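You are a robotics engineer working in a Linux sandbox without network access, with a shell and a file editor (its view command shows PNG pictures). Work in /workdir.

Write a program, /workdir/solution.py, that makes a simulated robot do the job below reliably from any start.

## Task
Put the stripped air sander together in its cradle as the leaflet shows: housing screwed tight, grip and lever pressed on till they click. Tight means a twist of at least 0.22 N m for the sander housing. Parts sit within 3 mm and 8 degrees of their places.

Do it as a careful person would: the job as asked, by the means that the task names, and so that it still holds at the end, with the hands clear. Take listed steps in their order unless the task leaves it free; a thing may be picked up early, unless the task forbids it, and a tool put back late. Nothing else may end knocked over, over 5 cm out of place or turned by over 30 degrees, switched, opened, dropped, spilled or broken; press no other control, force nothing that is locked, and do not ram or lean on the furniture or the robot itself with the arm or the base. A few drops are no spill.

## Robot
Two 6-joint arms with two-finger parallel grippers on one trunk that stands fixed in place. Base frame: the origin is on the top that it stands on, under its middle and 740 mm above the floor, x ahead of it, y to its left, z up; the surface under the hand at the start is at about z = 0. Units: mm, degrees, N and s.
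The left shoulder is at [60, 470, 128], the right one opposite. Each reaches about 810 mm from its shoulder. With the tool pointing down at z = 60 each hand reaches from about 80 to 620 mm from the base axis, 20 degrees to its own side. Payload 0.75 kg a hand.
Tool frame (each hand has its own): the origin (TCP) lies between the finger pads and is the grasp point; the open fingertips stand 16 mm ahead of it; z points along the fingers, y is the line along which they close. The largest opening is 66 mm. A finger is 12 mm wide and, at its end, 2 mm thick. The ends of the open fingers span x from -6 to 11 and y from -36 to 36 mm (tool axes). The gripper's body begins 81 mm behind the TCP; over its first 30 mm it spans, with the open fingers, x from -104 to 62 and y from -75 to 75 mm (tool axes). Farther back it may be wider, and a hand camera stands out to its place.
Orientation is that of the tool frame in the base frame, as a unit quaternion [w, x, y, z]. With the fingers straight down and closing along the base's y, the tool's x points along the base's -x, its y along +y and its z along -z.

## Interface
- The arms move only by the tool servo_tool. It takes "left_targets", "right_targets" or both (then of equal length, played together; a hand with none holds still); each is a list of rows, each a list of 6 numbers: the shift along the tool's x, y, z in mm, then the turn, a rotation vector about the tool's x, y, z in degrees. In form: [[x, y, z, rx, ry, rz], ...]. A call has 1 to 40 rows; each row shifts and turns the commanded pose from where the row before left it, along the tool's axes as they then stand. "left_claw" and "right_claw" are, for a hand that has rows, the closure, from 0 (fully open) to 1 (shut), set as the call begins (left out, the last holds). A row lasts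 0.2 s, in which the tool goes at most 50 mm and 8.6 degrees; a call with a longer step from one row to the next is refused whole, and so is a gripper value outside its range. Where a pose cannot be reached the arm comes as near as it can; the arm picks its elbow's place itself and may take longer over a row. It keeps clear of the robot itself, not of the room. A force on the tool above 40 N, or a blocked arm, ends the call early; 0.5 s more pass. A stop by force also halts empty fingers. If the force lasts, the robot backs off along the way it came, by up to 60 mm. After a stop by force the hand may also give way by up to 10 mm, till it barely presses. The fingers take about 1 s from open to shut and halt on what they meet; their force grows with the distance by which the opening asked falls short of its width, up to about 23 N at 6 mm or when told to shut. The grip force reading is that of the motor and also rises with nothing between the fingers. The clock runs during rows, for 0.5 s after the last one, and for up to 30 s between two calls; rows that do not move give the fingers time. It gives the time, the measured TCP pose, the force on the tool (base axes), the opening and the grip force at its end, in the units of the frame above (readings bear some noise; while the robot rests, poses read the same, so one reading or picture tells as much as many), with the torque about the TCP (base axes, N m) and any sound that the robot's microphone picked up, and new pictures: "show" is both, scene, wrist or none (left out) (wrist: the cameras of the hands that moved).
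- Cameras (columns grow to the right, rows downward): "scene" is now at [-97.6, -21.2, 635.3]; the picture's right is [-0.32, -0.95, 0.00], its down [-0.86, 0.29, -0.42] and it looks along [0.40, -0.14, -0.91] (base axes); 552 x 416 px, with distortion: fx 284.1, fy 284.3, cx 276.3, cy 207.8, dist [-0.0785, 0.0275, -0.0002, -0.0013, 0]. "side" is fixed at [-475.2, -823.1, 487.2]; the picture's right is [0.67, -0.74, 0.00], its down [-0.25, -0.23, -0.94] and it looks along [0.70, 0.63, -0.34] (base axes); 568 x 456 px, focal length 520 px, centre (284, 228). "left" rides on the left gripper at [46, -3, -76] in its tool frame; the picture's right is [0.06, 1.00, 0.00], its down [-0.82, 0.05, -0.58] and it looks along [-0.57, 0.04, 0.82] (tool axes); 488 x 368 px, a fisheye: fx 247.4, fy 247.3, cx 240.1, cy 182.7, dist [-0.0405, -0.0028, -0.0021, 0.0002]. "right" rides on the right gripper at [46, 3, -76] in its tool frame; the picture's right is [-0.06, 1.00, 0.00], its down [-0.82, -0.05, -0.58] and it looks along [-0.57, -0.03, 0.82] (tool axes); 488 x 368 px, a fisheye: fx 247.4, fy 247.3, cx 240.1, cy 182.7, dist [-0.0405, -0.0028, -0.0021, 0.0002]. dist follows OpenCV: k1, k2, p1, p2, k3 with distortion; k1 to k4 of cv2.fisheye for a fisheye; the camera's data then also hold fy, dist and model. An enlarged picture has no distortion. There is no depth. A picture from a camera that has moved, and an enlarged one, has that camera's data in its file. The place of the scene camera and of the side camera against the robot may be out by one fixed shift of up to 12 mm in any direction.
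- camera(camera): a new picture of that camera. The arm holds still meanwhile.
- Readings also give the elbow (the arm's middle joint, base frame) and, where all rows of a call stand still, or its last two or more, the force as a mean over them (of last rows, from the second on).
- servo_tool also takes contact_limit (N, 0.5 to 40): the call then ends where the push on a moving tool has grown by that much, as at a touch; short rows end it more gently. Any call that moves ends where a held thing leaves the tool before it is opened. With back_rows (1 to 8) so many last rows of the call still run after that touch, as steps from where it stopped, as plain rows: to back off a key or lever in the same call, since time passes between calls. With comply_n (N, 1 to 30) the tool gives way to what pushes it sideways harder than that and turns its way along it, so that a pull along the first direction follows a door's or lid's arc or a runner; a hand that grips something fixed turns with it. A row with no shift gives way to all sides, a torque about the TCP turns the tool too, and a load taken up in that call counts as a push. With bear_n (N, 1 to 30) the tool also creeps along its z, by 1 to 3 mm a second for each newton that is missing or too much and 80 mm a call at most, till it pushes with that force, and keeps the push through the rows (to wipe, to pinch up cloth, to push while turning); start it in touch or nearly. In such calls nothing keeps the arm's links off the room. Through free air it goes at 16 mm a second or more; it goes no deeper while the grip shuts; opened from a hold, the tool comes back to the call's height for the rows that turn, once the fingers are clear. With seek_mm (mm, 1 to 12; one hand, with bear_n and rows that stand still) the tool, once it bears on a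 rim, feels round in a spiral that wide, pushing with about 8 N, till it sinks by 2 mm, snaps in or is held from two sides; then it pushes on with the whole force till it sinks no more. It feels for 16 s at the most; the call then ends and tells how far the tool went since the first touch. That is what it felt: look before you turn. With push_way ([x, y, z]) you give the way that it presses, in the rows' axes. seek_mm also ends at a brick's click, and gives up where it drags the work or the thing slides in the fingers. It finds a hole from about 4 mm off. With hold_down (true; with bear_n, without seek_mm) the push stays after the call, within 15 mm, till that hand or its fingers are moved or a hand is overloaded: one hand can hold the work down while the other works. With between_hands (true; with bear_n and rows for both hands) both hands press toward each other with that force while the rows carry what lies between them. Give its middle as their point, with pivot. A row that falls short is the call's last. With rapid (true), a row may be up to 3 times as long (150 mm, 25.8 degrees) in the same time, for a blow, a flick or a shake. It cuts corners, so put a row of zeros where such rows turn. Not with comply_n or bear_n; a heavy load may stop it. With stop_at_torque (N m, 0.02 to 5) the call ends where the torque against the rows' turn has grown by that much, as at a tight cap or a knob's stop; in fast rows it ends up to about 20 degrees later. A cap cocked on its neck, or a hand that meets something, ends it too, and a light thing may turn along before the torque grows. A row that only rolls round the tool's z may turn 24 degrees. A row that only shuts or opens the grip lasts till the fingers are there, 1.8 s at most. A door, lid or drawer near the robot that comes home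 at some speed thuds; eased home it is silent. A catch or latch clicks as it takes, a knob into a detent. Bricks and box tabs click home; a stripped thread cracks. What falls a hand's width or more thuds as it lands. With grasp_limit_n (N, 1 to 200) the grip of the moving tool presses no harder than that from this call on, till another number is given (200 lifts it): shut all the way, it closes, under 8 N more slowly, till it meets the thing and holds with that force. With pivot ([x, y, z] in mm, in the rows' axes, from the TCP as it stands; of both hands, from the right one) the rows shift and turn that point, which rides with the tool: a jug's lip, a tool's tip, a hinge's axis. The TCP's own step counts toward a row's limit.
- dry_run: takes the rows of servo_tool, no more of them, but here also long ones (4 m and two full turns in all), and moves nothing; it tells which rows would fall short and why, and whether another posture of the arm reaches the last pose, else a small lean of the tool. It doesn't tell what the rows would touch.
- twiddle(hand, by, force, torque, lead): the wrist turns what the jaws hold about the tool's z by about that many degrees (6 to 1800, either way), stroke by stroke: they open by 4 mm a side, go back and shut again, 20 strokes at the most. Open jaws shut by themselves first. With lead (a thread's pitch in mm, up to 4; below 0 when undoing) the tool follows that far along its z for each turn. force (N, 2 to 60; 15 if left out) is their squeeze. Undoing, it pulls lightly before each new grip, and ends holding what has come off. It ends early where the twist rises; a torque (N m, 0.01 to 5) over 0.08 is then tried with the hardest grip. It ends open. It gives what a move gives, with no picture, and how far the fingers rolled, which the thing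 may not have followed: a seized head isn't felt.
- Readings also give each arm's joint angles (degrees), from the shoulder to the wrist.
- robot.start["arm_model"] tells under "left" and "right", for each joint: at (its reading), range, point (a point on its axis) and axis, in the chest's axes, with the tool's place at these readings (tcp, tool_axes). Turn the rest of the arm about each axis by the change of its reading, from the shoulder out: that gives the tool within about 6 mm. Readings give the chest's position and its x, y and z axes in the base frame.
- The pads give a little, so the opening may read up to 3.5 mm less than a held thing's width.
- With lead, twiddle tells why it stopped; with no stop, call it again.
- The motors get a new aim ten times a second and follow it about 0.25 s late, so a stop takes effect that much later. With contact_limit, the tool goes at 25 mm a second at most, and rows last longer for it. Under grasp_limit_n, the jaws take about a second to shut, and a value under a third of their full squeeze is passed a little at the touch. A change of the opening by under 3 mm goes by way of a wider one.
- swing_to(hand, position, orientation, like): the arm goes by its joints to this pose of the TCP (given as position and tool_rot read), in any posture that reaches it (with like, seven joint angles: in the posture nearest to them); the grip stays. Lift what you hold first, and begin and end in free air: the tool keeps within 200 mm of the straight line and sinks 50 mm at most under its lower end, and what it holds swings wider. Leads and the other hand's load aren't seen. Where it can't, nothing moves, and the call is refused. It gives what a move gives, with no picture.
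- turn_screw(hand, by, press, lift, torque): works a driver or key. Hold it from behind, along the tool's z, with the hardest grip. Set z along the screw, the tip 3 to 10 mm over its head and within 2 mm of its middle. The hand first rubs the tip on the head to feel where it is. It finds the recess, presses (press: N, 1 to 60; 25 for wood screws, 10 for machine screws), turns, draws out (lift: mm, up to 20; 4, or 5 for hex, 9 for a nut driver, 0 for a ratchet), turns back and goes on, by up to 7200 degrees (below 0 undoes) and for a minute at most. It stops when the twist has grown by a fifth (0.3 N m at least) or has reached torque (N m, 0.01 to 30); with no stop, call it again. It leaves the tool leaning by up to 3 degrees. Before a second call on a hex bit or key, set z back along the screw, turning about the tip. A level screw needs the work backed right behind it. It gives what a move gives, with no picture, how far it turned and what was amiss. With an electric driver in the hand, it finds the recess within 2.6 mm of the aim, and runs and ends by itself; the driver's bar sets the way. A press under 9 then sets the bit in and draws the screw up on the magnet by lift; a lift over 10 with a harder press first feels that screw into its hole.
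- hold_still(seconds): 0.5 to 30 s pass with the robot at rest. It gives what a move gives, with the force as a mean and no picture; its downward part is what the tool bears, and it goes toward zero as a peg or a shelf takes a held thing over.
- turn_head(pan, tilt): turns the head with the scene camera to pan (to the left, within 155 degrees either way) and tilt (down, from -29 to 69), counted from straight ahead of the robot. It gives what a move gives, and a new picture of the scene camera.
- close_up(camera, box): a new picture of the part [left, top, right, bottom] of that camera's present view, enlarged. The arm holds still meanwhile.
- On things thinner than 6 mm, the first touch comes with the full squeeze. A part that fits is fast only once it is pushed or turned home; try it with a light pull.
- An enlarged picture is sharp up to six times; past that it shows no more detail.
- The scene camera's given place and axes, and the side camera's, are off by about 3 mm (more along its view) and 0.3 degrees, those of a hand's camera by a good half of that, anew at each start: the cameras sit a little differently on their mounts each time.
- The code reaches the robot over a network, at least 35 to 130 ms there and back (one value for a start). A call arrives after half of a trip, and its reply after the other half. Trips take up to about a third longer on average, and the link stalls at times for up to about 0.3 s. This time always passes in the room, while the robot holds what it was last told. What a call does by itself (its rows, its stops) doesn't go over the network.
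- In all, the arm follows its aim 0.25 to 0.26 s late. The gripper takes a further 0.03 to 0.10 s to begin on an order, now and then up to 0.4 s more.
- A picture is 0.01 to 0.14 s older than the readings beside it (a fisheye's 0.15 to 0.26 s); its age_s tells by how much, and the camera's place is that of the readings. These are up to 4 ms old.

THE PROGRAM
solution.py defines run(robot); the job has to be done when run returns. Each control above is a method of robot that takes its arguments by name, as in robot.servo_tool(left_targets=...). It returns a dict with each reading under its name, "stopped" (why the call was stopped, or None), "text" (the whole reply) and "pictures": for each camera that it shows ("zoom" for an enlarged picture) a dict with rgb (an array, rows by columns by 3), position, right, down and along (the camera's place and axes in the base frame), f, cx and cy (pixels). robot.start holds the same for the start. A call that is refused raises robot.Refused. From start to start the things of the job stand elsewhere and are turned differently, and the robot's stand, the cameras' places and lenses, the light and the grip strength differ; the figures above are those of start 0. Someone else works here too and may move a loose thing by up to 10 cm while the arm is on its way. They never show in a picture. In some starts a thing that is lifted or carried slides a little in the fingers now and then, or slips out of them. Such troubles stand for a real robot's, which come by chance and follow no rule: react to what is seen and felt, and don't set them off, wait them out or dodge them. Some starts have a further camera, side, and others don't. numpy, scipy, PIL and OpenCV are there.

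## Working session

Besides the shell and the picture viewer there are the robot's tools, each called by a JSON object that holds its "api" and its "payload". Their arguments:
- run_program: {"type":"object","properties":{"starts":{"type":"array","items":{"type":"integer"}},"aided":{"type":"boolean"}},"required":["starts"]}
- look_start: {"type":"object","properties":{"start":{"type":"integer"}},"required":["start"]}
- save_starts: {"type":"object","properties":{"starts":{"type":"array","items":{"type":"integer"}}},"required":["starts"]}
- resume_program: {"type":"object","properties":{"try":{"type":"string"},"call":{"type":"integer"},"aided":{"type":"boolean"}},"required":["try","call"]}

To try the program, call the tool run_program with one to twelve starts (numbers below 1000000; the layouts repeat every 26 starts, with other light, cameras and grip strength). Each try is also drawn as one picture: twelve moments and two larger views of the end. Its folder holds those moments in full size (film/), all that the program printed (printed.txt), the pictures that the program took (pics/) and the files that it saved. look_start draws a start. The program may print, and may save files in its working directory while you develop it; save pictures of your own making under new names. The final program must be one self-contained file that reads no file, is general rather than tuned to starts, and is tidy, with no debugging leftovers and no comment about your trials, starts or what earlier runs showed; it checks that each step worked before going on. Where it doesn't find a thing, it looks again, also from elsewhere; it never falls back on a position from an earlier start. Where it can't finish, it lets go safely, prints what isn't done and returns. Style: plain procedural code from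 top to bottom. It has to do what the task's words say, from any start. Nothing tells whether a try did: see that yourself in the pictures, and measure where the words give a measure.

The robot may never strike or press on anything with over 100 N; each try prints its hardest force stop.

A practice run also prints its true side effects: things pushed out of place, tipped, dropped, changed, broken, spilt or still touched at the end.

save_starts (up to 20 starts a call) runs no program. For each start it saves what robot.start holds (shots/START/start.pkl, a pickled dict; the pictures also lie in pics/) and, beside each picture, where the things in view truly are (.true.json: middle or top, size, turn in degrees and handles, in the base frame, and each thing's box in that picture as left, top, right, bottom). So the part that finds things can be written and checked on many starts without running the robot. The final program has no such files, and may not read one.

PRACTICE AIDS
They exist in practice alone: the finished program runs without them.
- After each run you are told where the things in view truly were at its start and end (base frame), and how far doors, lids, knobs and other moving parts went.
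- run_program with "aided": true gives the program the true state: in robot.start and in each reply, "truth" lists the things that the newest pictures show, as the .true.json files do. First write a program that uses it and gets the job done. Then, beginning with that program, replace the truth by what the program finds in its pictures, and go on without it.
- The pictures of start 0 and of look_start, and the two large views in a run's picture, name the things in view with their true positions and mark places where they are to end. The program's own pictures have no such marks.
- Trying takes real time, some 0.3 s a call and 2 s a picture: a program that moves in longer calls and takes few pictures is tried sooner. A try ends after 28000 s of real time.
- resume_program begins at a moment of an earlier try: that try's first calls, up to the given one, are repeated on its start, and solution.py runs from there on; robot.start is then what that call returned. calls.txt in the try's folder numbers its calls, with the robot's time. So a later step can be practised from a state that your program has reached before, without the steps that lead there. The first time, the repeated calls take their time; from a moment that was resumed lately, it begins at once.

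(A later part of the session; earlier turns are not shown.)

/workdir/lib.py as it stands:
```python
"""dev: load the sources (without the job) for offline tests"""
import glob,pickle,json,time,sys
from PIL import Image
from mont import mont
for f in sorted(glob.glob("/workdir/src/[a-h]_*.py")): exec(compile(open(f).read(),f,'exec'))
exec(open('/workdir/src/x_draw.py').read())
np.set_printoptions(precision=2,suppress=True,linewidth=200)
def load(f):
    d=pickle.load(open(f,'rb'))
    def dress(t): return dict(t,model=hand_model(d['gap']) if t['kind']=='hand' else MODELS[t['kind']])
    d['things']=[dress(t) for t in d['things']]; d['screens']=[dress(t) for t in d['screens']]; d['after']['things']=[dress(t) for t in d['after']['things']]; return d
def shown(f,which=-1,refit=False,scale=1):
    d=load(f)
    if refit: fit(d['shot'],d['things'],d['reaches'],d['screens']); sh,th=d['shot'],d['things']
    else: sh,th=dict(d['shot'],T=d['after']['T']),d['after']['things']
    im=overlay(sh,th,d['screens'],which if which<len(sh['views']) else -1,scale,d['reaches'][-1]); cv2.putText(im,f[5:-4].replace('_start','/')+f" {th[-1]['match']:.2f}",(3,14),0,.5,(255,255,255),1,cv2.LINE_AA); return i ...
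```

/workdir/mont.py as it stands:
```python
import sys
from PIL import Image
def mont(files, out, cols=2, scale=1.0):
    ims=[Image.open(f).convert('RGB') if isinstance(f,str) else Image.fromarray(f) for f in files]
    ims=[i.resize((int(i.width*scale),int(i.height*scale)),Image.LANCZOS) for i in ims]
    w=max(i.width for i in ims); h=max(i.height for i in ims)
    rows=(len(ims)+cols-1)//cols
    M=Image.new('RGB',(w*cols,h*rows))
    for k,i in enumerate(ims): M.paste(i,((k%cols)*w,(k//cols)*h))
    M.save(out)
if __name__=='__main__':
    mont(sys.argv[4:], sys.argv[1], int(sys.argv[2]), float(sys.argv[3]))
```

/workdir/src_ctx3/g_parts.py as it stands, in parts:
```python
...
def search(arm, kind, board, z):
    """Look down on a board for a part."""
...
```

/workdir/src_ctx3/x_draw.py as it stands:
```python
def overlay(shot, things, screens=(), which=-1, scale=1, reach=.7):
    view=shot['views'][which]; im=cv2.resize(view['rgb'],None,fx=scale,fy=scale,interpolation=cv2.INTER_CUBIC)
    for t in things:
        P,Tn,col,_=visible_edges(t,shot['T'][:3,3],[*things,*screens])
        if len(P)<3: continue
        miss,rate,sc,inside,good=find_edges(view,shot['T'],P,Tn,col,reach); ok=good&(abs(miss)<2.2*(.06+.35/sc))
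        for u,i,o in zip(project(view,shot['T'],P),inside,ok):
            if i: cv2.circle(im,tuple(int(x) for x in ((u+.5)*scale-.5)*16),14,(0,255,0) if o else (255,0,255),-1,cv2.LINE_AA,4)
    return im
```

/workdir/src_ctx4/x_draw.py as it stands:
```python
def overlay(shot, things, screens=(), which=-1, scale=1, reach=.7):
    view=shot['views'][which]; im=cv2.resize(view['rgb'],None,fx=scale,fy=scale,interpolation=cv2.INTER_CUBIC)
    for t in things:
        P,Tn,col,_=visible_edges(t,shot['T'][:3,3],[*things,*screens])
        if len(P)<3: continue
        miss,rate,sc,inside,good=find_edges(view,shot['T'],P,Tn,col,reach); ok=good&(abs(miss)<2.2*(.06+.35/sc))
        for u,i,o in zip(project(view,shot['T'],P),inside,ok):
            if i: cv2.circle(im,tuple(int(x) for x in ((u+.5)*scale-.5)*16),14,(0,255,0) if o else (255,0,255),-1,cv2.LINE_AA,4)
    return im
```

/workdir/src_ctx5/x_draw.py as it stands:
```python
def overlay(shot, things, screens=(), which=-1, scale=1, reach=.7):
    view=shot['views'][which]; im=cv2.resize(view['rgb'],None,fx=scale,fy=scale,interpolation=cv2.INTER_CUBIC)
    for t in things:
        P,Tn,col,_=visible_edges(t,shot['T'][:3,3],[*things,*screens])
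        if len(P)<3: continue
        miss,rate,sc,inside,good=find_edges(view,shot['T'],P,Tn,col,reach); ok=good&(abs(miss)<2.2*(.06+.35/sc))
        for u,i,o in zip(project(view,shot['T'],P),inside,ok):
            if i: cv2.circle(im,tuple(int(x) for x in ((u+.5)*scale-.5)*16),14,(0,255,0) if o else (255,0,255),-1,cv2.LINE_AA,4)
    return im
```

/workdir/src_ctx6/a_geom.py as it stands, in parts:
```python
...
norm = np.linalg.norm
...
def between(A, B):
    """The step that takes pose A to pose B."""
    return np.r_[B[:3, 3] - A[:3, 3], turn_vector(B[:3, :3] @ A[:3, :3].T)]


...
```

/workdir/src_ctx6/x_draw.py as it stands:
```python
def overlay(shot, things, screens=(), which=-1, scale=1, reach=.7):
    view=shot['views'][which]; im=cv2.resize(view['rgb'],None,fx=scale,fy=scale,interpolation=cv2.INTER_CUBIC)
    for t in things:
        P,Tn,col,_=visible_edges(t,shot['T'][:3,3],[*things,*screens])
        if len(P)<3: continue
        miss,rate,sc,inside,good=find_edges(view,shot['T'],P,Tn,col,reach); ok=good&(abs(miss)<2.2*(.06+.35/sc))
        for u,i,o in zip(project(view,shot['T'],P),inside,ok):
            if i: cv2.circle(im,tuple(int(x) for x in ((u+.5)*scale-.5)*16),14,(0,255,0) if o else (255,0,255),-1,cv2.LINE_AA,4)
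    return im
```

```bash
cd /workdir && grep -c 'left the tool' runs/037*/printed.txt | grep -v ':0'; grep -B3 'left the tool' runs/037*/printed.txt | cut -c1-200; cat > t35.py <<'EOF'
# in-hand shift at the first check after each grasp (tool-frame), all runs
from lib import *
import re
for d in sorted(glob.glob('runs/03[4-7]_start*')):
    L=open(d+'/printed.txt').read().split('\n'); out=[]; n=0; last=None; fits=[]
    for l in L:
        if 'take_hold c' in l: last='grasp'; fits=[]
        m=re.search(r'\[(f\d+_(\w+)) c',l)
        if m and m[2] not in('foot',) and 'cradle' not in l: fits.append(m[1])
        if 'check_held c' in l and last=='grasp' and fits:
            ds=[load(f'{d}/{f}.pkl') for f in fits]; a=ds[0]['things'][0]['T']; b=max((x['after']['things'][0] for x in ds),key=lambda t:t['match'])
            e=between(a,b['T']); n+=1; last=None
            if e[2]<-1.7 or norm(e[3:5])>3.5: out.append(f"{fits[0]} m{b['match']:.2f} dz{e[2]:.1f} tilt{norm(e[3:5]):.0f}")
    print(d[5:],n,'; '.join(out))
EOF
python3 t35.py
```

```text
runs/037_start53/printed.txt:1
runs/037_start53/printed.txt-   settle c93 True [-0.1  1.2  2.8] [ 0.3 -1.2  1.3] [0.4 0.1 0.7] [ 0.   0.2 -0. ]
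runs/037_start53/printed.txt-   lower to 20.6 c97 True [-0.1 -0.3 11.8] [-0.1 -0.5  4.9] [ 0.2 -0.7  0.9] [ 0.4 -0.8 -0.2] [ 0.1  0.1 -0.1] F [1.2, -0.5, 2.5]
runs/037_start53/printed.txt-   take_hold c99 49.1
runs/037_start53/printed.txt:   <servo_tool c101> | stopped in row 14 (left hand): the held thing left the tool; the commanded pose is now the measured one
034_start0 14 
034_start1 10 f092_vane m0.88 dz0.6 tilt12
034_start10 17 f065_vane m0.75 dz0.4 tilt11; f187_vane m0.73 dz-4.8 tilt11; f252_upperplate m0.94 dz-0.3 tilt11
034_start11 14 
034_start12 14 
034_start2 14 f166_housing m0.85 dz0.6 tilt5
034_start3 14 f094_upperplate m0.92 dz-3.9 tilt1
034_start5 12 f065_vane m0.97 dz0.4 tilt13; f109_vane m0.76 dz5.5 tilt12; f372_vane m0.71 dz-4.8 tilt3; f441_vane m0.81 dz0.2 tilt12
034_start6 13 
034_start7 12 f069_vane m0.92 dz0.5 tilt13; f159_vane m0.61 dz4.1 tilt12; f323_vane m0.75 dz0.2 tilt12
034_start8 15 
034_start9 14 f086_vane m0.90 dz0.6 tilt11
035_start1 4 
036_start26 14 
036_start27 14 
036_start28 14 
036_start29 14 
036_start30 14 
036_start31 14 
036_start32 14 f087_housing m0.80 dz0.0 tilt5
036_start33 14 
036_start34 14 
036_start35 14 
036_start36 14 
036_start37 19 f224_lever m0.71 dz-3.4 tilt2; f267_lever m0.78 dz-1.1 tilt4; f306_lever m0.69 dz-4.0 tilt1; f352_lever m0.63 dz-2.6 tilt9
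037_start52 5 
037_start53 3 
037_start54 7 
037_start55 7 f437_grip m0.74 dz-0.5 tilt4
037_start56 4 f349_housing m0.86 dz0.2 tilt4
037_start57 4 
037_start58 5 f029_bearing m0.98 dz-2.9 tilt1
037_start59 7 
037_start60 8 
037_start61 5 
037_start62 10 
037_start63 4 
```

```bash
cd /workdir && wc -l src/*.py && cat build.py && cat src/a_geom.py src/b_models.py
```

```text
  122 src/a_geom.py
  161 src/b_models.py
  197 src/c_vision.py
  203 src/d_arm.py
   84 src/e_look.py
   48 src/f_survey.py
  350 src/g_parts.py
  199 src/h_job.py
   20 src/t_cal.py
   15 src/t_dry.py
   16 src/t_dry2.py
   16 src/t_ik.py
   10 src/t_pin.py
   15 src/t_sur.py
   81 src/x_dev.py
    9 src/x_draw.py
   46 src/y_drop.py
 1592 total
"""python3 build.py [job.py ...] [final] [state.pkl] [only=1,2,3]"""
import sys,glob,base64,zlib,pickle
args=sys.argv[1:]; final='final' in args; extra=[a for a in args if a.endswith('.py')]
s=''.join(open(f).read() for f in sorted(glob.glob('src/[a-h]_*.py'))+extra)
if not final:
    st=[a for a in args if a.endswith('.pkl')]; only=[a[5:] for a in args if a.startswith('only=')]
    s+='\nRESUME='+(repr(base64.b64encode(zlib.compress(open(st[0],'rb').read()))) if st else 'None')+'\nONLY='+(f'[{only[0]}]' if only else 'None')+'\n'+open('src/x_dev.py').read()
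    if 'drops' in args: s+=open('src/y_drop.py').read()
    if st: print('resume at call',pickle.load(open(st[0],'rb'))[1])
open('solution.py','w').write(s); compile(s,'solution.py','exec'); print(len(s.split('\n')),'lines')
"""Assemble the air sander.

Every thing has a small model of its edges.  The head camera finds the things roughly; the hand
cameras measure them, and the part in the fingers, right before each grasp and each insertion.
Lengths are in mm, angles in degrees, poses are 4 x 4 matrices in the base frame.
"""
import itertools

import cv2
import numpy as np
from scipy.optimize import least_squares
from scipy.spatial import ConvexHull
from scipy.spatial.transform import Rotation


# ---------------------------------------------------------------- poses and arm geometry

SIDE = {'left': -1, 'right': 1}
UP = np.array([0.0, 0.0, 1.0])
TIP = np.array([3.7, 0.0, 15.2])        # middle between the fingertips' ends, in the tool frame
inv = np.linalg.inv
norm = np.linalg.norm


def turn(vector):
    return cv2.Rodrigues(np.radians(np.asarray(vector, float)))[0]


def turn_vector(R):
    return Rotation.from_matrix(R[:3, :3]).as_rotvec(degrees=True)


def ry(angle):
    return turn([0, angle, 0])


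def rz(angle):
    return turn([0, 0, angle])


def frame(R=np.eye(3), p=(0, 0, 0)):
    T = np.eye(4)
    T[:3, :3], T[:3, 3] = R, p
    return T


def flat(x=0.0, y=0.0, z=0.0, yaw=0.0):
    return frame(rz(yaw), (x, y, z))


def apply(T, points):
    return np.asarray(points, float) @ T[:3, :3].T + T[:3, 3]


def moved(T, step):
    """T shifted by step[:3] and turned about its own origin by step[3:], both in base axes."""
    return frame(turn(step[3:]) @ T[:3, :3], T[:3, 3] + step[:3])


def raised(T, dz):
    return frame(T[:3, :3], T[:3, 3] + dz * UP)


def between(A, B):
    """The step that takes pose A to pose B."""
    return np.r_[B[:3, 3] - A[:3, 3], turn_vector(B[:3, :3] @ A[:3, :3].T)]


def wrap(angle, period=360.0):
    return (angle + period / 2) % period - period / 2


def yaw_of(T):
    return np.degrees(np.arctan2(T[1, 0], T[0, 0]))


def tilt_of(T):
    return np.degrees(np.arccos(np.clip(T[2, 2], -1, 1)))


def tool_at(tip, yaw, lean=0.0):
    """Tool pose with the fingertips at tip, facing yaw, the fingers leaning forward from straight down."""
    R = rz(yaw) @ ry(180 - lean)
    return frame(R, np.asarray(tip, float) - R @ TIP)


def shoulder(hand):
    return np.array([60.0, -470.0 * SIDE[hand], 128.0])


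def bearing_from(hand, point):
    d = np.asarray(point)[:2] - shoulder(hand)[:2]
    return np.degrees(np.arctan2(d[1], d[0]))


def forward(hand, q):
    s = SIDE[hand]
    R = rz(s * q[0]) @ ry(q[1])
    p = shoulder(hand) + R @ [60, 0, 300]
    R = R @ ry(q[2])
    p = p + R @ [0, 0, 300]
    R = R @ rz(s * q[3]) @ ry(q[4]) @ rz(s * q[5])
    return frame(R, p + R @ [0, 0, 199.8])


def inverse(hand, T):
    """Joint angles for a tool pose, with the elbow up; beyond reach, those of the stretched arm."""
    s, upper = SIDE[hand], np.hypot(60, 300)
    wrist = T[:3, 3] - 199.8 * T[:3, 2] - shoulder(hand)
    bend = np.arccos(np.clip((wrist @ wrist - upper ** 2 - 300 ** 2) / (600 * upper), -1, 1))
    rise = np.arctan2(norm(wrist[:2]), wrist[2]) - np.arctan2(300 * np.sin(bend), upper + 300 * np.cos(bend))
    base, lift, elbow = np.degrees([np.arctan2(wrist[1], wrist[0]), rise - np.arctan2(60, 300),
                                    bend + np.arctan2(60, 300)])
    a, b, c = Rotation.from_matrix((rz(base) @ ry(lift + elbow)).T @ T[:3, :3]).as_euler('ZYZ', degrees=True)
    return np.array([s * base, lift, elbow, s * a, b, s * c])


def jacobian(pose_of, q):
    T = pose_of(q)
    return np.stack([between(T, pose_of(q + 0.01 * d)) / 0.01 for d in np.eye(6)], 1)


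# ---------------------------------------------------------------- models of the things
# An edge is (points, tangents, colour): it runs counter-clockwise round a patch that has more of
# that colour than its surroundings (None: any contrast).  A contour is the outline of a convex
# shape, which depends on the eye.  Solids hide what lies behind them.

WOOD = (0.9, 0.0, -0.6, 0)               # weights of red, green, blue and of the vanes' rusty hue
YELLOW = (0.2, 0.5, -0.8, 0)
RED = (0.6, -0.7, -0.3, 0)
RUST = (0, 0, 0, 1)
BRIGHT = (0.45, 0.45, 0.45, 0)
DARK = (-0.45, -0.45, -0.45, 0)
SLOTS = (36, 108, 180, 252, 324)


def minus(colour):
    return tuple(-c for c in colour)


def ring(r, z, x=0.0, y=0.0, n=48):
    a = np.linspace(0, 2 * np.pi, n, endpoint=False)
    return np.stack([x + r * np.cos(a), y + r * np.sin(a), np.full(n, float(z))], 1)


def corners(x0, x1, y0, y1, z):
    return np.array([[x0, y0, z], [x1, y0, z], [x1, y1, z], [x0, y1, z]], float)


def block(x0, x1, y0, y1, z0, z1):
    return np.vstack([corners(x0, x1, y0, y1, z0), corners(x0, x1, y0, y1, z1)])


def drum(*profile, x=0.0, n=72):
    return np.vstack([ring(r, z, x, n=n) for r, z in profile])


def circle(r, z, colour, x=0.0, y=0.0):
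    points = ring(r, z, x, y, int(np.clip(4 * r, 16, 110)))
    along = np.roll(points, -1, 0) - np.roll(points, 1, 0)
    return points, along / norm(along, axis=1)[:, None], colour


def polyline(points, colour, pitch, closed=True):
    points = np.array(points, float)
    if closed:
        points = np.vstack([points, points[:1]])
    steps = np.diff(points, axis=0)
    ends = np.r_[0, np.cumsum(norm(steps, axis=1))]
    count = max(2, round(ends[-1] / pitch))
    at = (np.arange(count) + 0.5) * ends[-1] / count
    k = np.searchsorted(ends, at) - 1
    along = steps[k] / norm(steps[k], axis=1)[:, None]
    return points[k] + along * (at - ends[k])[:, None], along, colour


def model(edges=(), contours=(), solids=(), good=0.7, **facts):
    """Facts: height of the top over the origin, width for the fingers, period of its symmetry; good is a sure match."""
    points = np.vstack([part[0] for part in (*edges, *contours)])
    middle = (points.min(0) + points.max(0)) / 2
    return dict(edges=list(edges), contours=list(contours), middle=middle, radius=norm(points - middle, axis=1).max(),
                solids=[np.unique(ConvexHull(s).equations.round(5), axis=0) for s in solids], good=good, **facts)


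def board(length, width, top, solids=()):
    a, b = length / 2, width / 2
    return model([polyline(corners(-a, a, -b, b, top), WOOD, 4)], solids=solids, height=top, width=width, period=180)


def foot_model():
    tab = corners(-88, -45.4, -10, 10, 29)
    return model([circle(61.6, 9.6, YELLOW), circle(3.78, 93.8, BRIGHT), circle(0.8, 85.7, BRIGHT, 20.7),
                  circle(25.8, 46.8, None), polyline(tab, None, 3, False)],
                 solids=[drum((52, 12), (52, 24), (38, 36), (26, 46.5)), block(-88, -46, -10, 10, 16, 29),
                         drum((5, 47), (5, 92), n=16), drum((2, 47), (2, 82), x=20.5, n=12)])


def plate_model(middle):
    disc = drum((25, 0.3), (25, 8.7))
    return model([circle(24.75, 9, None), middle, circle(2.9, 9, DARK, 20.5)], [(disc, None)], [disc],
                 height=9, width=50, period=360)


def rotor_model():
    slot = [[15.3, 2.45, 22], [6.8, 2.45, 22], [6.8, -2.45, 22], [15.3, -2.45, 22]]
    arc = ring(15.96, 22, n=72)[2:13] @ rz(1).T
    return model([circle(5.78, 22, DARK), *(polyline(apply(flat(yaw=a), slot), DARK, 1.2, False) for a in SLOTS),
                  *(polyline(apply(flat(yaw=a), arc), None, 1.5, False) for a in SLOTS)],
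                 solids=[drum((16, 0), (16, 20))], height=22, width=32, period=72)


def vane_model():
    shape = np.vstack([block(-4.25, 4.25, -1.2, 1.2, 0.4, 20.6), block(-3.85, 3.85, -1.6, 1.6, 0.4, 20.6),
                       block(-3.85, 3.85, -1.2, 1.2, 0, 21)])
    ends = [polyline([[x, -1.2, 20.8], [x, 1.2, 20.8]], None, 0.6, False) for x in (-4.05, 4.05)]
    return model(ends, [(shape, RUST)], [shape], 0.5, height=21, width=3.2, period=180)


def housing_model():
    shell = drum((29.85, 0.5), (29.85, 63.5))
    nut = np.array([[x, y, 30.3 + z] for x in (75, 85.8) for y, z, _ in ring(8.95, 0, n=6)])
    return model([circle(29.12, 64, None), circle(12.96, 64, DARK), polyline(corners(51.9, 60.3, -8.2, 8.2, 44.1), DARK, 1.2)],
                 [(shell, None), (nut, YELLOW)], [shell, block(28, 76, -14, 14, 18, 44)], 0.85,
                 height=64, width=60, period=360)


def grip_model():
    dome = drum((28.97, 6), *((28.97 * t, 14 + 5 * (1 - t * t) ** 0.52) for t in (1, 0.95, 0.85, 0.7, 0.5, 0.25)))
    return model([circle(28.97, 14, None)], [(dome, DARK)], [dome], height=19, width=58, period=0)


def lever_model():
    half = np.array([[43.1, 11.8, 5.3], [43.1, 11.8, 24.5], [35.7, 11.8, 24.5], [10.5, 11.8, 46.4], [-5, 18.3, 46.4],
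                     *ring(8.5, 46.4, -34.9, 9.8, 16)[4:9]])
    outline = np.vstack([half, half[::-1] * [1, -1, 1]])
    ramp, paddle = outline[[2, 3, -4, -3]], outline[3:-3]
    return model([polyline(outline[1:-1], None, 2, False), polyline(outline[[-2, -1, 0, 1]], None, 1)],
                 solids=[block(28, 43.1, -12, 12, 6, 24.5), np.vstack([ramp, ramp - 6 * UP]), np.vstack([paddle, paddle - 3 * UP])],
                 height=47, width=24, period=360)


def finger_outline(gap, side):
    """Corners of one finger: along its far inner edge, its end and its near outer edge."""
    far, near = TIP + [-5, gap / 2 - 0.15, 0], TIP + [5, gap / 2 - 0.15, 0]
    outer = near + [0, 1.55, 0]
    return np.array([far + [-10.6, 2.95, -30], far, near, outer, outer + [5.6, 14.7, -30]]) * [1, side, 1]


def hand_model(gap):
    edges, solids = [], []
    for side in (1, -1):
        edges.append(polyline(finger_outline(gap, side)[::side], None, 1.0, False))
        wedge = np.vstack([corners(-1.3, 8.7, -0.15, 1.4, 15.2), corners(-26, 22, 6.5, 36, -55)])
        solids.append((wedge + [0, gap / 2, 0]) * [1, side, 1])
    return model(edges, solids=solids)


MODELS = {
    'tray': board(240, 160, 11.4),
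    'holder': board(160, 40, 16.2, [block(-80, 80, -20, 20, 0, 16.2)]),
    'rest': board(130, 120, 11.2),
    'collar': model([circle(19.6, 6, None), circle(12.7, 6, None)], height=7, width=40, period=0),
    'cradle': board(190, 160, 11.4, [block(-90, -70, -27.6, 27.6, 0, 32)]),
    'foot': foot_model(),
    'bearing': model([circle(11.75, 8, RED), circle(7.85, 8, minus(RED)), circle(5.85, 8, DARK)],
                     solids=[drum((14, 0), (14, 8))], height=8, width=28, period=0),
    'lower plate': plate_model(circle(6.2, 9, DARK)),
    'upper plate': plate_model(circle(14.9, 9, None)),
    'cylinder': model([circle(24.8, 22, None), circle(19.54, 22, DARK, -2.55), circle(2.7, 22, DARK, 20.5)],
                      [(drum((25, 0.3), (25, 21.7)), DARK)], [drum((25, 0), (25, 20))], 0.62, height=22, width=50, period=360),
    'rotor': rotor_model(),
    'vane': vane_model(),
    'housing': housing_model(),
    'grip': grip_model(),
    'lever': lever_model(),
}


def body(kind, T, slack=(0, 0, 0, 0, 0, 0)):
    """A thing at pose T; slack is how far a fit may expect it to be off (mm and degrees, base axes)."""
    return {'kind': kind, 'model': MODELS[kind], 'T': T, 'slack': np.array(slack, float)}
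```

```bash
cd /workdir && cat src/c_vision.py src/d_arm.py
```

```text
# ---------------------------------------------------------------- measuring in pictures
# A shot is a set of views (a picture and close-ups of it) that share one camera pose T.

def camera_pose(view):
    u, _, v = np.linalg.svd(np.stack([view['right'], view['down'], view['along']], 1))
    return frame(u @ v, view['position'])


def project(view, T, points):
    x, y, z = np.moveaxis((points - T[:3, 3]) @ T[:3, :3], -1, 0)
    z = np.maximum(z, 1e-3)
    u, v = x / z, y / z
    r2 = u * u + v * v + 1e-12
    if view.get('model') == 'fisheye':
        angle = np.arctan(np.sqrt(r2))
        scale = angle * np.polyval([*view['dist'][::-1], 1], angle ** 2) / np.sqrt(r2)
        u, v = u * scale, v * scale
    elif view.get('model'):
        k1, k2, p1, p2, k3 = view['dist']
        scale = np.polyval([k3, k2, k1, 1], np.minimum(r2, 2.0))
        u, v = u * scale + 2 * p1 * u * v + p2 * (r2 + 2 * u * u), v * scale + p1 * (r2 + 2 * v * v) + 2 * p2 * u * v
    return np.stack([view['cx'] + view['f'] * u, view['cy'] + view.get('fy', view['f']) * v], -1) - 0.5


def in_picture(view, pixels, margin=3):
    height, width = view['rgb'].shape[:2]
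    inside = ((pixels > margin) & (pixels < [width - 1 - margin, height - 1 - margin])).all(-1)
    if view.get('model') == 'fisheye':
        inside &= norm(pixels - [view['cx'], view['cy']], axis=-1) < 0.93 * view['f'] - margin
    return inside


def sample(view, pixels, blur):
    blur = round(2 * blur) / 2
    if ('blurred', blur) not in view:
        red, green, blue = cv2.split(cv2.GaussianBlur(view['rgb'].astype(np.float32), (0, 0), blur))
        rust = (red - 1.8 * green + 0.8 * blue) / (red + green + 20)
        view['blurred', blur] = cv2.merge([red, green, blue, 300 * np.maximum(rust - 0.04, 0)])
    return cv2.remap(view['blurred', blur], pixels.astype(np.float32), None, cv2.INTER_CUBIC,
                     borderMode=cv2.BORDER_REPLICATE)


def contour(shape, eye, colour):
    rays = shape - eye
    ahead = rays.mean(0) / norm(rays.mean(0))
    right = np.cross(ahead, [0.31, 0.95, 0.01])
    seen = np.stack([rays @ right, rays @ np.cross(right, ahead)], 1) / (rays @ ahead)[:, None]
    loop = shape[ConvexHull(seen).vertices]
    return polyline(loop, colour, max(0.6, np.ptp(shape, axis=0).max() / 35))


def hidden(points, eye, thing, margin):
    """Which points the thing's solids, grown by margin, hide from the eye."""
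    back = inv(thing['T'])
    points, eye = apply(back, points), apply(back, eye)
    result = np.zeros(len(points), bool)
    for planes in thing['model']['solids']:
        out_at_eye = planes[:, :3] @ eye + planes[:, 3] - margin
        rate = (points - eye) @ planes[:, :3].T
        cross = -out_at_eye / np.where(abs(rate) < 1e-9, 1e-9, rate)
        result |= np.where(rate < 0, cross, 0).max(1) < np.where(rate >= 0, cross, 1).min(1).clip(max=1)
    return result


def visible_edges(thing, eye, others):
    """Points, tangents, colours and edge numbers of what the eye can see of a thing, in the base frame."""
    local_eye = apply(inv(thing['T']), eye)
    edges = thing['model']['edges'] + [contour(s, local_eye, c) for s, c in thing['model']['contours']]
    points = apply(thing['T'], np.vstack([e[0] for e in edges]))
    tangents = np.vstack([e[1] for e in edges]) @ thing['T'][:3, :3].T
    numbers = np.repeat(np.arange(len(edges)), [len(e[0]) for e in edges])
    colours = np.array([e[2] or (0, 0, 0, 0) for e in edges], float)[numbers]
    seen = ~hidden(points, eye, thing, -0.6)
    for other in others:
        if other is not thing:
            seen &= ~hidden(points, eye, other, 1.0 if other['kind'] == 'hand' else -0.3)
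    return points[seen], tangents[seen], colours[seen], numbers[seen]


def find_edges(view, T, points, tangents, colours, reach):
    """Look across each model edge, about reach mm each way, for the edge in the picture.

    Gives the distance to it (mm), how that changes as the point moves, the picture's scale there
    (pixels per mm), whether the point is in the picture, and whether an edge was found.
    """
    at = project(view, T, points)
    slope = np.stack([(project(view, T, points + 0.01 * d) - at) / 0.01 for d in np.eye(3)], 2)
    along = np.einsum('nij,nj->ni', slope, tangents)
    along /= norm(along, axis=1)[:, None] + 1e-9
    across = np.stack([-along[:, 1], along[:, 0]], 1)
    rate = np.einsum('ni,nij->nj', across, slope)
    scale = norm(rate, axis=1) + 1e-9
    inside = in_picture(view, at)
    if not inside.any():
        return np.zeros(len(at)), rate, scale, inside, inside
    span = float(np.clip(reach * np.median(scale[inside]), 2.0, 40))
    offsets = np.arange(-np.ceil(span) - 1.5, np.ceil(span) + 1.6, 0.5)
    line = at[:, None] + offsets[None, :, None] * across[:, None]
    profile = sum(sample(view, line + k * along[:, None], max(1.0, span / 10)) for k in (-1.5, 0, 1.5)) / 3
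    change, offsets = profile[:, :-2] - profile[:, 2:], offsets[1:-1]
    strength = np.where(colours.any(1)[:, None], np.einsum('nsc,nc->ns', change, colours), 0.8 * norm(change, axis=2))
    a, b, c = strength[:, :-2], strength[:, 1:-1], strength[:, 2:]
    peaks = (b >= a) & (b > c) & (b > 2.5 / max(1.0, span / 10))
    merit = peaks * np.sqrt(np.maximum(b, 0)) * np.exp(-0.5 * (offsets[1:-1] / (0.8 * span)) ** 2)
    best = (np.arange(len(at)), merit.argmax(1))
    offset = offsets[1:-1][best[1]] + 0.25 * (a[best] - c[best]) / np.minimum(a[best] - 2 * b[best] + c[best], -1e-6)
    return offset / scale, rate / scale[:, None], scale, inside, inside & peaks[best]


def fit(shot, things, reaches, screens=()):
    """Move the camera and the things, each within its slack, till the models lie on the picture.

    Screens only hide things.  Sets each thing's 'match', the share of its visible edges that were
    found in place, and 'matches', the same edge by edge.
    """
    movers = [shot, *things]
    priors = [m['T'] for m in movers]
    slack = np.concatenate([m['slack'] for m in movers])
    for reach in reaches:
        eye = shot['T'][:3, 3]
        rows, misses, noises = [], [], []
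        for k, thing in enumerate(things, 1):
            points, tangents, colours, numbers = visible_edges(thing, eye, [*things, *screens])
            thing['match'], thing['seen'], thing['matches'] = 0.0, 0, np.zeros(20)
            if len(points) < 3:
                continue
            found = [find_edges(view, shot['T'], points, tangents, colours, reach) for view in shot['views']]
            sharpest = np.argmax([f[2] * f[3] for f in found], 0), np.arange(len(points))
            miss, rate, scale, inside, good = (np.stack(column)[sharpest] for column in zip(*found))
            noise = 0.06 + 0.35 / scale
            J = np.zeros((len(points), len(slack)))
            J[:, :6] = -np.c_[rate, np.radians(np.cross(points - eye, rate))]
            J[:, 6 * k:6 * k + 6] = np.c_[rate, np.radians(np.cross(points - thing['T'][:3, 3], rate))]
            rows.append(J[good])
            misses.append(miss[good])
            noises.append(noise[good])
            thing['seen'] = int(inside.sum())
            there = good & (abs(miss) < 2.2 * noise)
            thing['match'] = float(there.sum() / max(thing['seen'], 20))
            thing['matches'] = np.bincount(numbers, there, 20) / np.bincount(numbers, inside, 20).clip(5)
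        if not rows:
            return
        J, miss, noise = np.vstack(rows) * slack, np.concatenate(misses), np.concatenate(noises)
        so_far = np.concatenate([between(p, m['T']) for p, m in zip(priors, movers)]) / np.maximum(slack, 1e-3)
        step = np.zeros(len(slack))
        for width in np.geomspace(1.0, 0.25, 8):
            spread = np.maximum(width * reach, 1.5 * noise)
            weight = (1 + ((miss - J @ step) / spread) ** 2) ** -2 / (2 * spread) ** 2
            step = np.linalg.solve((J.T * weight) @ J + np.eye(len(slack)), (J.T * weight) @ miss - so_far * (slack > 0))
        for mover, part in zip(movers, (step * slack).reshape(-1, 6)):
            mover['T'] = moved(mover['T'], part)


def edge_field(patch, colour):
    """How a patch's edges run, as complex numbers; without a colour, at twice the angle, so either contrast counts."""
    down, right = np.gradient(patch @ np.float32(colour) if colour else patch, axis=(0, 1))
    slope = -right - 1j * down
    if colour:
        return slope / (abs(slope) + 3)
    strength = np.sqrt((abs(slope) ** 2).sum(2)) + 1e-6
    return (slope ** 2).sum(2) / (strength * (strength + 4))


def scan(view, T, kinds, middle, half, step, yaws=(0,), z=0.0):
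    """Match level models against a picture over a square of the table; gives (score, pose), best first."""
    groups = {}
    for kind in kinds:
        for points, tangents, colour in MODELS[kind]['edges']:
            for (x, y, height), (dx, dy, dz) in zip(points, tangents):
                if abs(dz) < 1e-3:
                    groups.setdefault((round(height, 1), colour), []).append((x + 1j * y, dy - 1j * dx))
    groups = {key: np.array(group).T for key, group in groups.items()}
    size, count = int(max(abs(g[0]).max() for g in groups.values()) / step) + 2, int(half / step)
    axis = np.arange(-count - size, count + size + 1) * step
    x, y = np.meshgrid(middle[0] + axis, middle[1] + axis)
    scores = np.zeros((len(yaws), 2 * count + 1, 2 * count + 1), np.float32)
    for (height, colour), (points, normals) in groups.items():
        pixels = project(view, T, np.dstack([x, y, np.full(x.shape, z + height)]))
        inside = in_picture(view, pixels)
        pitch = np.median(norm(np.diff(pixels, axis=1), axis=2)[inside[:, 1:]]) if inside[:, 1:].any() else 1
        field = inside * edge_field(cv2.GaussianBlur(sample(view, pixels, np.clip(0.4 * pitch, 0.5, 8)), (0, 0), 0.8), colour)
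        field = np.dstack([field.real, field.imag]).astype(np.float32)
        for score, spin in zip(scores, np.exp(1j * np.radians(yaws))):
            at, ways = np.round(points * spin / step) + size * (1 + 1j), (normals * spin) ** (1 if colour else 2)
            kernel = np.zeros((2 * size + 1, 2 * size + 1, 2), np.float32)
            np.add.at(kernel, (at.imag.astype(int), at.real.astype(int)), np.c_[ways.real, ways.imag])
            score += cv2.matchTemplate(field, kernel, cv2.TM_CCORR)
    best, which = scores.max(0) / sum(g.shape[1] for g in groups.values()), scores.argmax(0)
    results = []
    for _ in range(5):
        row, column = np.unravel_index(best.argmax(), best.shape)
        if best[row, column] > 0:
            results.append((float(best[row, column]), flat(x[0, column + size], y[row + size, 0], z, yaws[which[row, column]])))
        cv2.circle(best, (int(column), int(row)), max(2, size // 2), 0, -1)
    return results


# ---------------------------------------------------------------- moving an arm
# An arm is a dict: 'q' are its joint readings, 'told' is the pose it was last told to hold.  Its
# joints sag and stick, so the two differ by an amount that depends on the way the arm came.

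FINGERTIPS = frame(p=TIP)
APPROACH = np.array([[-7, 10, 24], [-7, 10, 24], [-3, 4, 21], [0, 0, 18], [0, 0, 12], [0, 0, 6], [0, 0, 2], [0, 0, 0]])


class Mishap(Exception):
    """A try at a step has gone wrong."""


def new_arm(robot, hand):
    arm = {'robot': robot, 'hand': hand, 'errors': np.zeros(14), 'fix': np.zeros(6), 'lag': 0.0,
           'load': None, 'home': None, 'brought': None, 'snapped': False, 'lens': robot.start['pictures'][hand]}
    note(arm, robot.start)
    arm['mount'] = inv(forward(hand, arm['q'])) @ camera_pose(arm['lens'])
    return arm


def note(arm, reply):
    """Take over the readings of a reply; the tool's position refines the coarser joint angles."""
    hand = arm['hand']
    q = np.delete(np.array(reply[hand + '_joint angles'], float), 2)
    J = jacobian(lambda a: forward(hand, a), q)[:3]
    miss = reply[hand + '_position'] - forward(hand, q)[:3, 3]
    arm['q'] = q + J.T @ np.linalg.solve(J @ J.T + 9 * np.eye(3), miss)
    arm['gap'] = reply[hand + '_finger_gap']
    arm['snapped'] |= 'snap' in reply['text'] or 'click' in reply['text']
    if 'left the tool' in reply['text']:
        arm['load'] = None
    return reply


def levers(q):
    """How far the wrist is out from the shoulder and from the elbow, level."""
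    fore = 300 * np.sin(np.radians(q[1] + q[2]))
    return (ry(q[1]) @ [60, 0, 300])[0] + fore, fore


def joint_errors(errors, q):
    return errors[:6] + np.r_[0, errors[6:8] * np.array(levers(q)) / 400, 0, 0, 0]


def model_pose(hand, errors, q):
    return forward(hand, q + joint_errors(errors, q)) @ frame(turn(errors[11:14]), errors[8:11])


def tool_pose(arm, q=None):
    """Where the tool truly is: the calibrated model with the correction from the last look."""
    return moved(model_pose(arm['hand'], arm['errors'], arm['q'] if q is None else q), arm['fix'])


def joints_for(arm, T):
    errors = arm['errors']
    q = inverse(arm['hand'], moved(T, -arm['fix']) @ inv(frame(turn(errors[11:14]), errors[8:11])))
    return q - joint_errors(errors, q - errors[:6])


def command_for(arm, q, way=0):
    """The pose to command for joints that are to move up (1) or down (-1) to q, or to rest there (0)."""
    out, fore = levers(q)
    sag = np.array([0, 0.0026 * out, 0.0016 * fore, 0, 0.1, 0])
    stick = np.array([0.3, 0.1 + 0.0013 * out, 0.42, 0.2, 0.15, 0.4])
    return forward(arm['hand'], q - sag + way * stick)


def as_read(arm, step, point=FINGERTIPS):
    """A true step of a point of the tool, as a step of the tool in the arm's own reckoning."""
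    goal = moved(tool_pose(arm) @ point, np.asarray(step, float)) @ inv(point)
    return between(*(forward(arm['hand'], joints_for(arm, T)) for T in (tool_pose(arm), goal)))


def cut_short(reply):
    return bool(reply['stopped']) or 'out of reach' in reply['text']


def send(arm, commands, opening=None, **options):
    """Play commanded poses, one a row where they are close enough; the fingers go to the opening meanwhile."""
    hand, rows = arm['hand'], []
    if opening is not None:
        options[hand + '_claw'] = float(np.clip(1 - opening / 66.4, 0, 1))
    for command in commands:
        start, whole = arm['told'], between(arm['told'], command)
        parts = int(max(norm(whole[:3]) / 48, norm(whole[3:]) / 8.4)) + 1
        for k in range(1, parts + 1):
            step = inv(arm['told']) @ moved(start, whole * k / parts)
            row = np.r_[step[:3, 3].round(1), turn_vector(step).round(2)]
            arm['told'] = arm['told'] @ frame(turn(row[3:]), row[:3])
            rows.append(row.tolist())
    for first in range(0, len(rows), 40):
        reply = note(arm, arm['robot'].servo_tool(**{hand + '_targets': rows[first:first + 40]}, **options))
        if cut_short(reply):
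            arm['told'], arm['adrift'] = command_for(arm, arm['q']), True
            break
    return reply


def swing(arm, T):
    """Go to a pose through free air; this also makes the arm's command known exactly."""
    q = joints_for(arm, T)
    told = command_for(arm, q)
    x, y, z, w = Rotation.from_matrix(told[:3, :3]).as_quat()
    note(arm, arm['robot'].swing_to(hand=arm['hand'], position=told[:3, 3].tolist(), orientation=[w, x, y, z],
                                    like=np.insert(q, 2, 0).tolist()))
    arm['told'], arm['adrift'] = told, False


def move(arm, *poses, pace=30, **options):
    """Take the fingertips along straight lines, at most about pace mm a row, easing in and out."""
    stops = [tool_pose(arm), *poses]
    angles = [arm['q']] + [joints_for(arm, T) for T in poses]
    tips = np.array([apply(T, TIP) for T in stops])
    lengths = np.maximum(norm(np.diff(tips, axis=0), axis=1), 4.5 * abs(np.diff(angles, axis=0)).max(1))
    ends = np.r_[0, np.cumsum(lengths + 1e-6)]
    count = int(1.3 * ends[-1] / pace) + 2
    t = np.arange(1, count + 1) / count
    commands, last = [], arm['q']
    for at in ends[-1] * (0.4 * t + 0.6 * t * t * (3 - 2 * t)):
        k = min(np.searchsorted(ends, at), len(poses))
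        share = (at - ends[k - 1]) / (ends[k] - ends[k - 1])
        R = tool_pose(arm, angles[k - 1] + share * (angles[k] - angles[k - 1]))[:3, :3]
        q = joints_for(arm, frame(R, tips[k - 1] + share * (tips[k] - tips[k - 1]) - R @ TIP))
        commands.append(command_for(arm, q, np.clip((q - last) / 0.05, -1, 1)))
        last = q
    return send(arm, commands + commands[-1:], **options)


def shift(arm, offsets, **options):
    """Play shifts from the present command, one a row, without any turn."""
    axes = np.array([as_read(arm, 10 * d)[:3] / 10 for d in np.eye(6)[:3]])
    return send(arm, [moved(arm['told'], np.r_[offset @ axes, 0, 0, 0]) for offset in np.array(offsets, float)], **options)


def slide(arm, step, pace=5.0, **options):
    count = int(norm(step) / pace) + 1
    return shift(arm, np.outer(np.r_[1:count + 1, count] / count, step), **options)


def settle(arm, goal, point=FINGERTIPS, within=0.7, within_degrees=1.0, tries=7):
    """Bring a point of the tool to hover at goal.

    Each try comes in from the same side and from above, so the joints stick alike each time, and
    a descent from there runs straight.  The tool is turned no more than it has to be.
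    """
    approach = APPROACH @ rz(bearing_from(arm['hand'], goal[:3, 3])).T
    q = joints_for(arm, raised(goal, 3) @ inv(point))
    aim = command_for(arm, q, np.sign(q - joints_for(arm, moved(goal, np.r_[approach[2], 0, 0, 0]) @ inv(point))))
    for k in range(tries):
        if send(arm, [moved(aim, np.r_[offset, 0, 0, 0]) for offset in approach])['stopped']:
            return False
        arm['lag'] += strain(arm)
        miss = between(tool_pose(arm) @ point, goal)
        level = norm(miss[3:]) < within_degrees * (1 + 0.25 * k)
        if level and norm(miss[:2]) < within * (1 + 0.1 * k) and -4 < miss[2] < 1.5:
            return True
        step = as_read(arm, np.r_[miss[:3] + UP, miss[3:] * (not level)], point) * (1 if k < 2 else 0.7)
        aim = moved(aim, np.r_[step[:3], step[3:] * (not level)])
    return norm(miss[:2]) < 3 * within and abs(miss[2]) < 5 and norm(miss[3:]) < 4


def height(arm, point=FINGERTIPS):
    return (tool_pose(arm) @ point)[2, 3]


def strain(arm):
    """How much farther the command lies below the tool than in a free descent; 10 mm press with 3 N."""
    return forward(arm['hand'], arm['q'])[2, 3] - arm['told'][2, 3] - arm['lag']


def lower(arm, z, point=FINGERTIPS, push=5.0, stride=8.0):
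    """Descend straight till a point of the tool is at height z; False if it is held up on the way."""
    while (left := height(arm, point) - z) > 0.5:
        if strain(arm) > push:
            return False
        step = min(max(left - 1.5, min(left, 1.5), 1.0), stride)
        if cut_short(slide(arm, -step * UP, pace=0.8 + step / 3)):
            return False
    return True


def ease(arm):
    """Take the push off, without lifting."""
    slide(arm, (max(strain(arm), 0) + 2) * UP)


def wiggle(arm, radius):
    angles = np.radians(np.arange(1, 16) * 60)
    size = radius * np.minimum(1, np.minimum(np.arange(1, 16) / 3, np.arange(14, -1, -1) / 6))
    shift(arm, np.c_[size * np.cos(angles), size * np.sin(angles), 0 * size])


def roll(arm, angle, pace, **options):
    """Turn the tool about its own axis, sinking as the housing's thread does."""
    count = int(angle / pace) + 1
    turns = np.r_[1:count + 1, count] * angle / count
    return send(arm, [arm['told'] @ flat(z=1.5 * a / 360, yaw=a) for a in turns], **options)


def set_fingers(arm, opening):
    return send(arm, [arm['told']] * int(3 + abs(opening - arm['gap']) / 16), opening)
```

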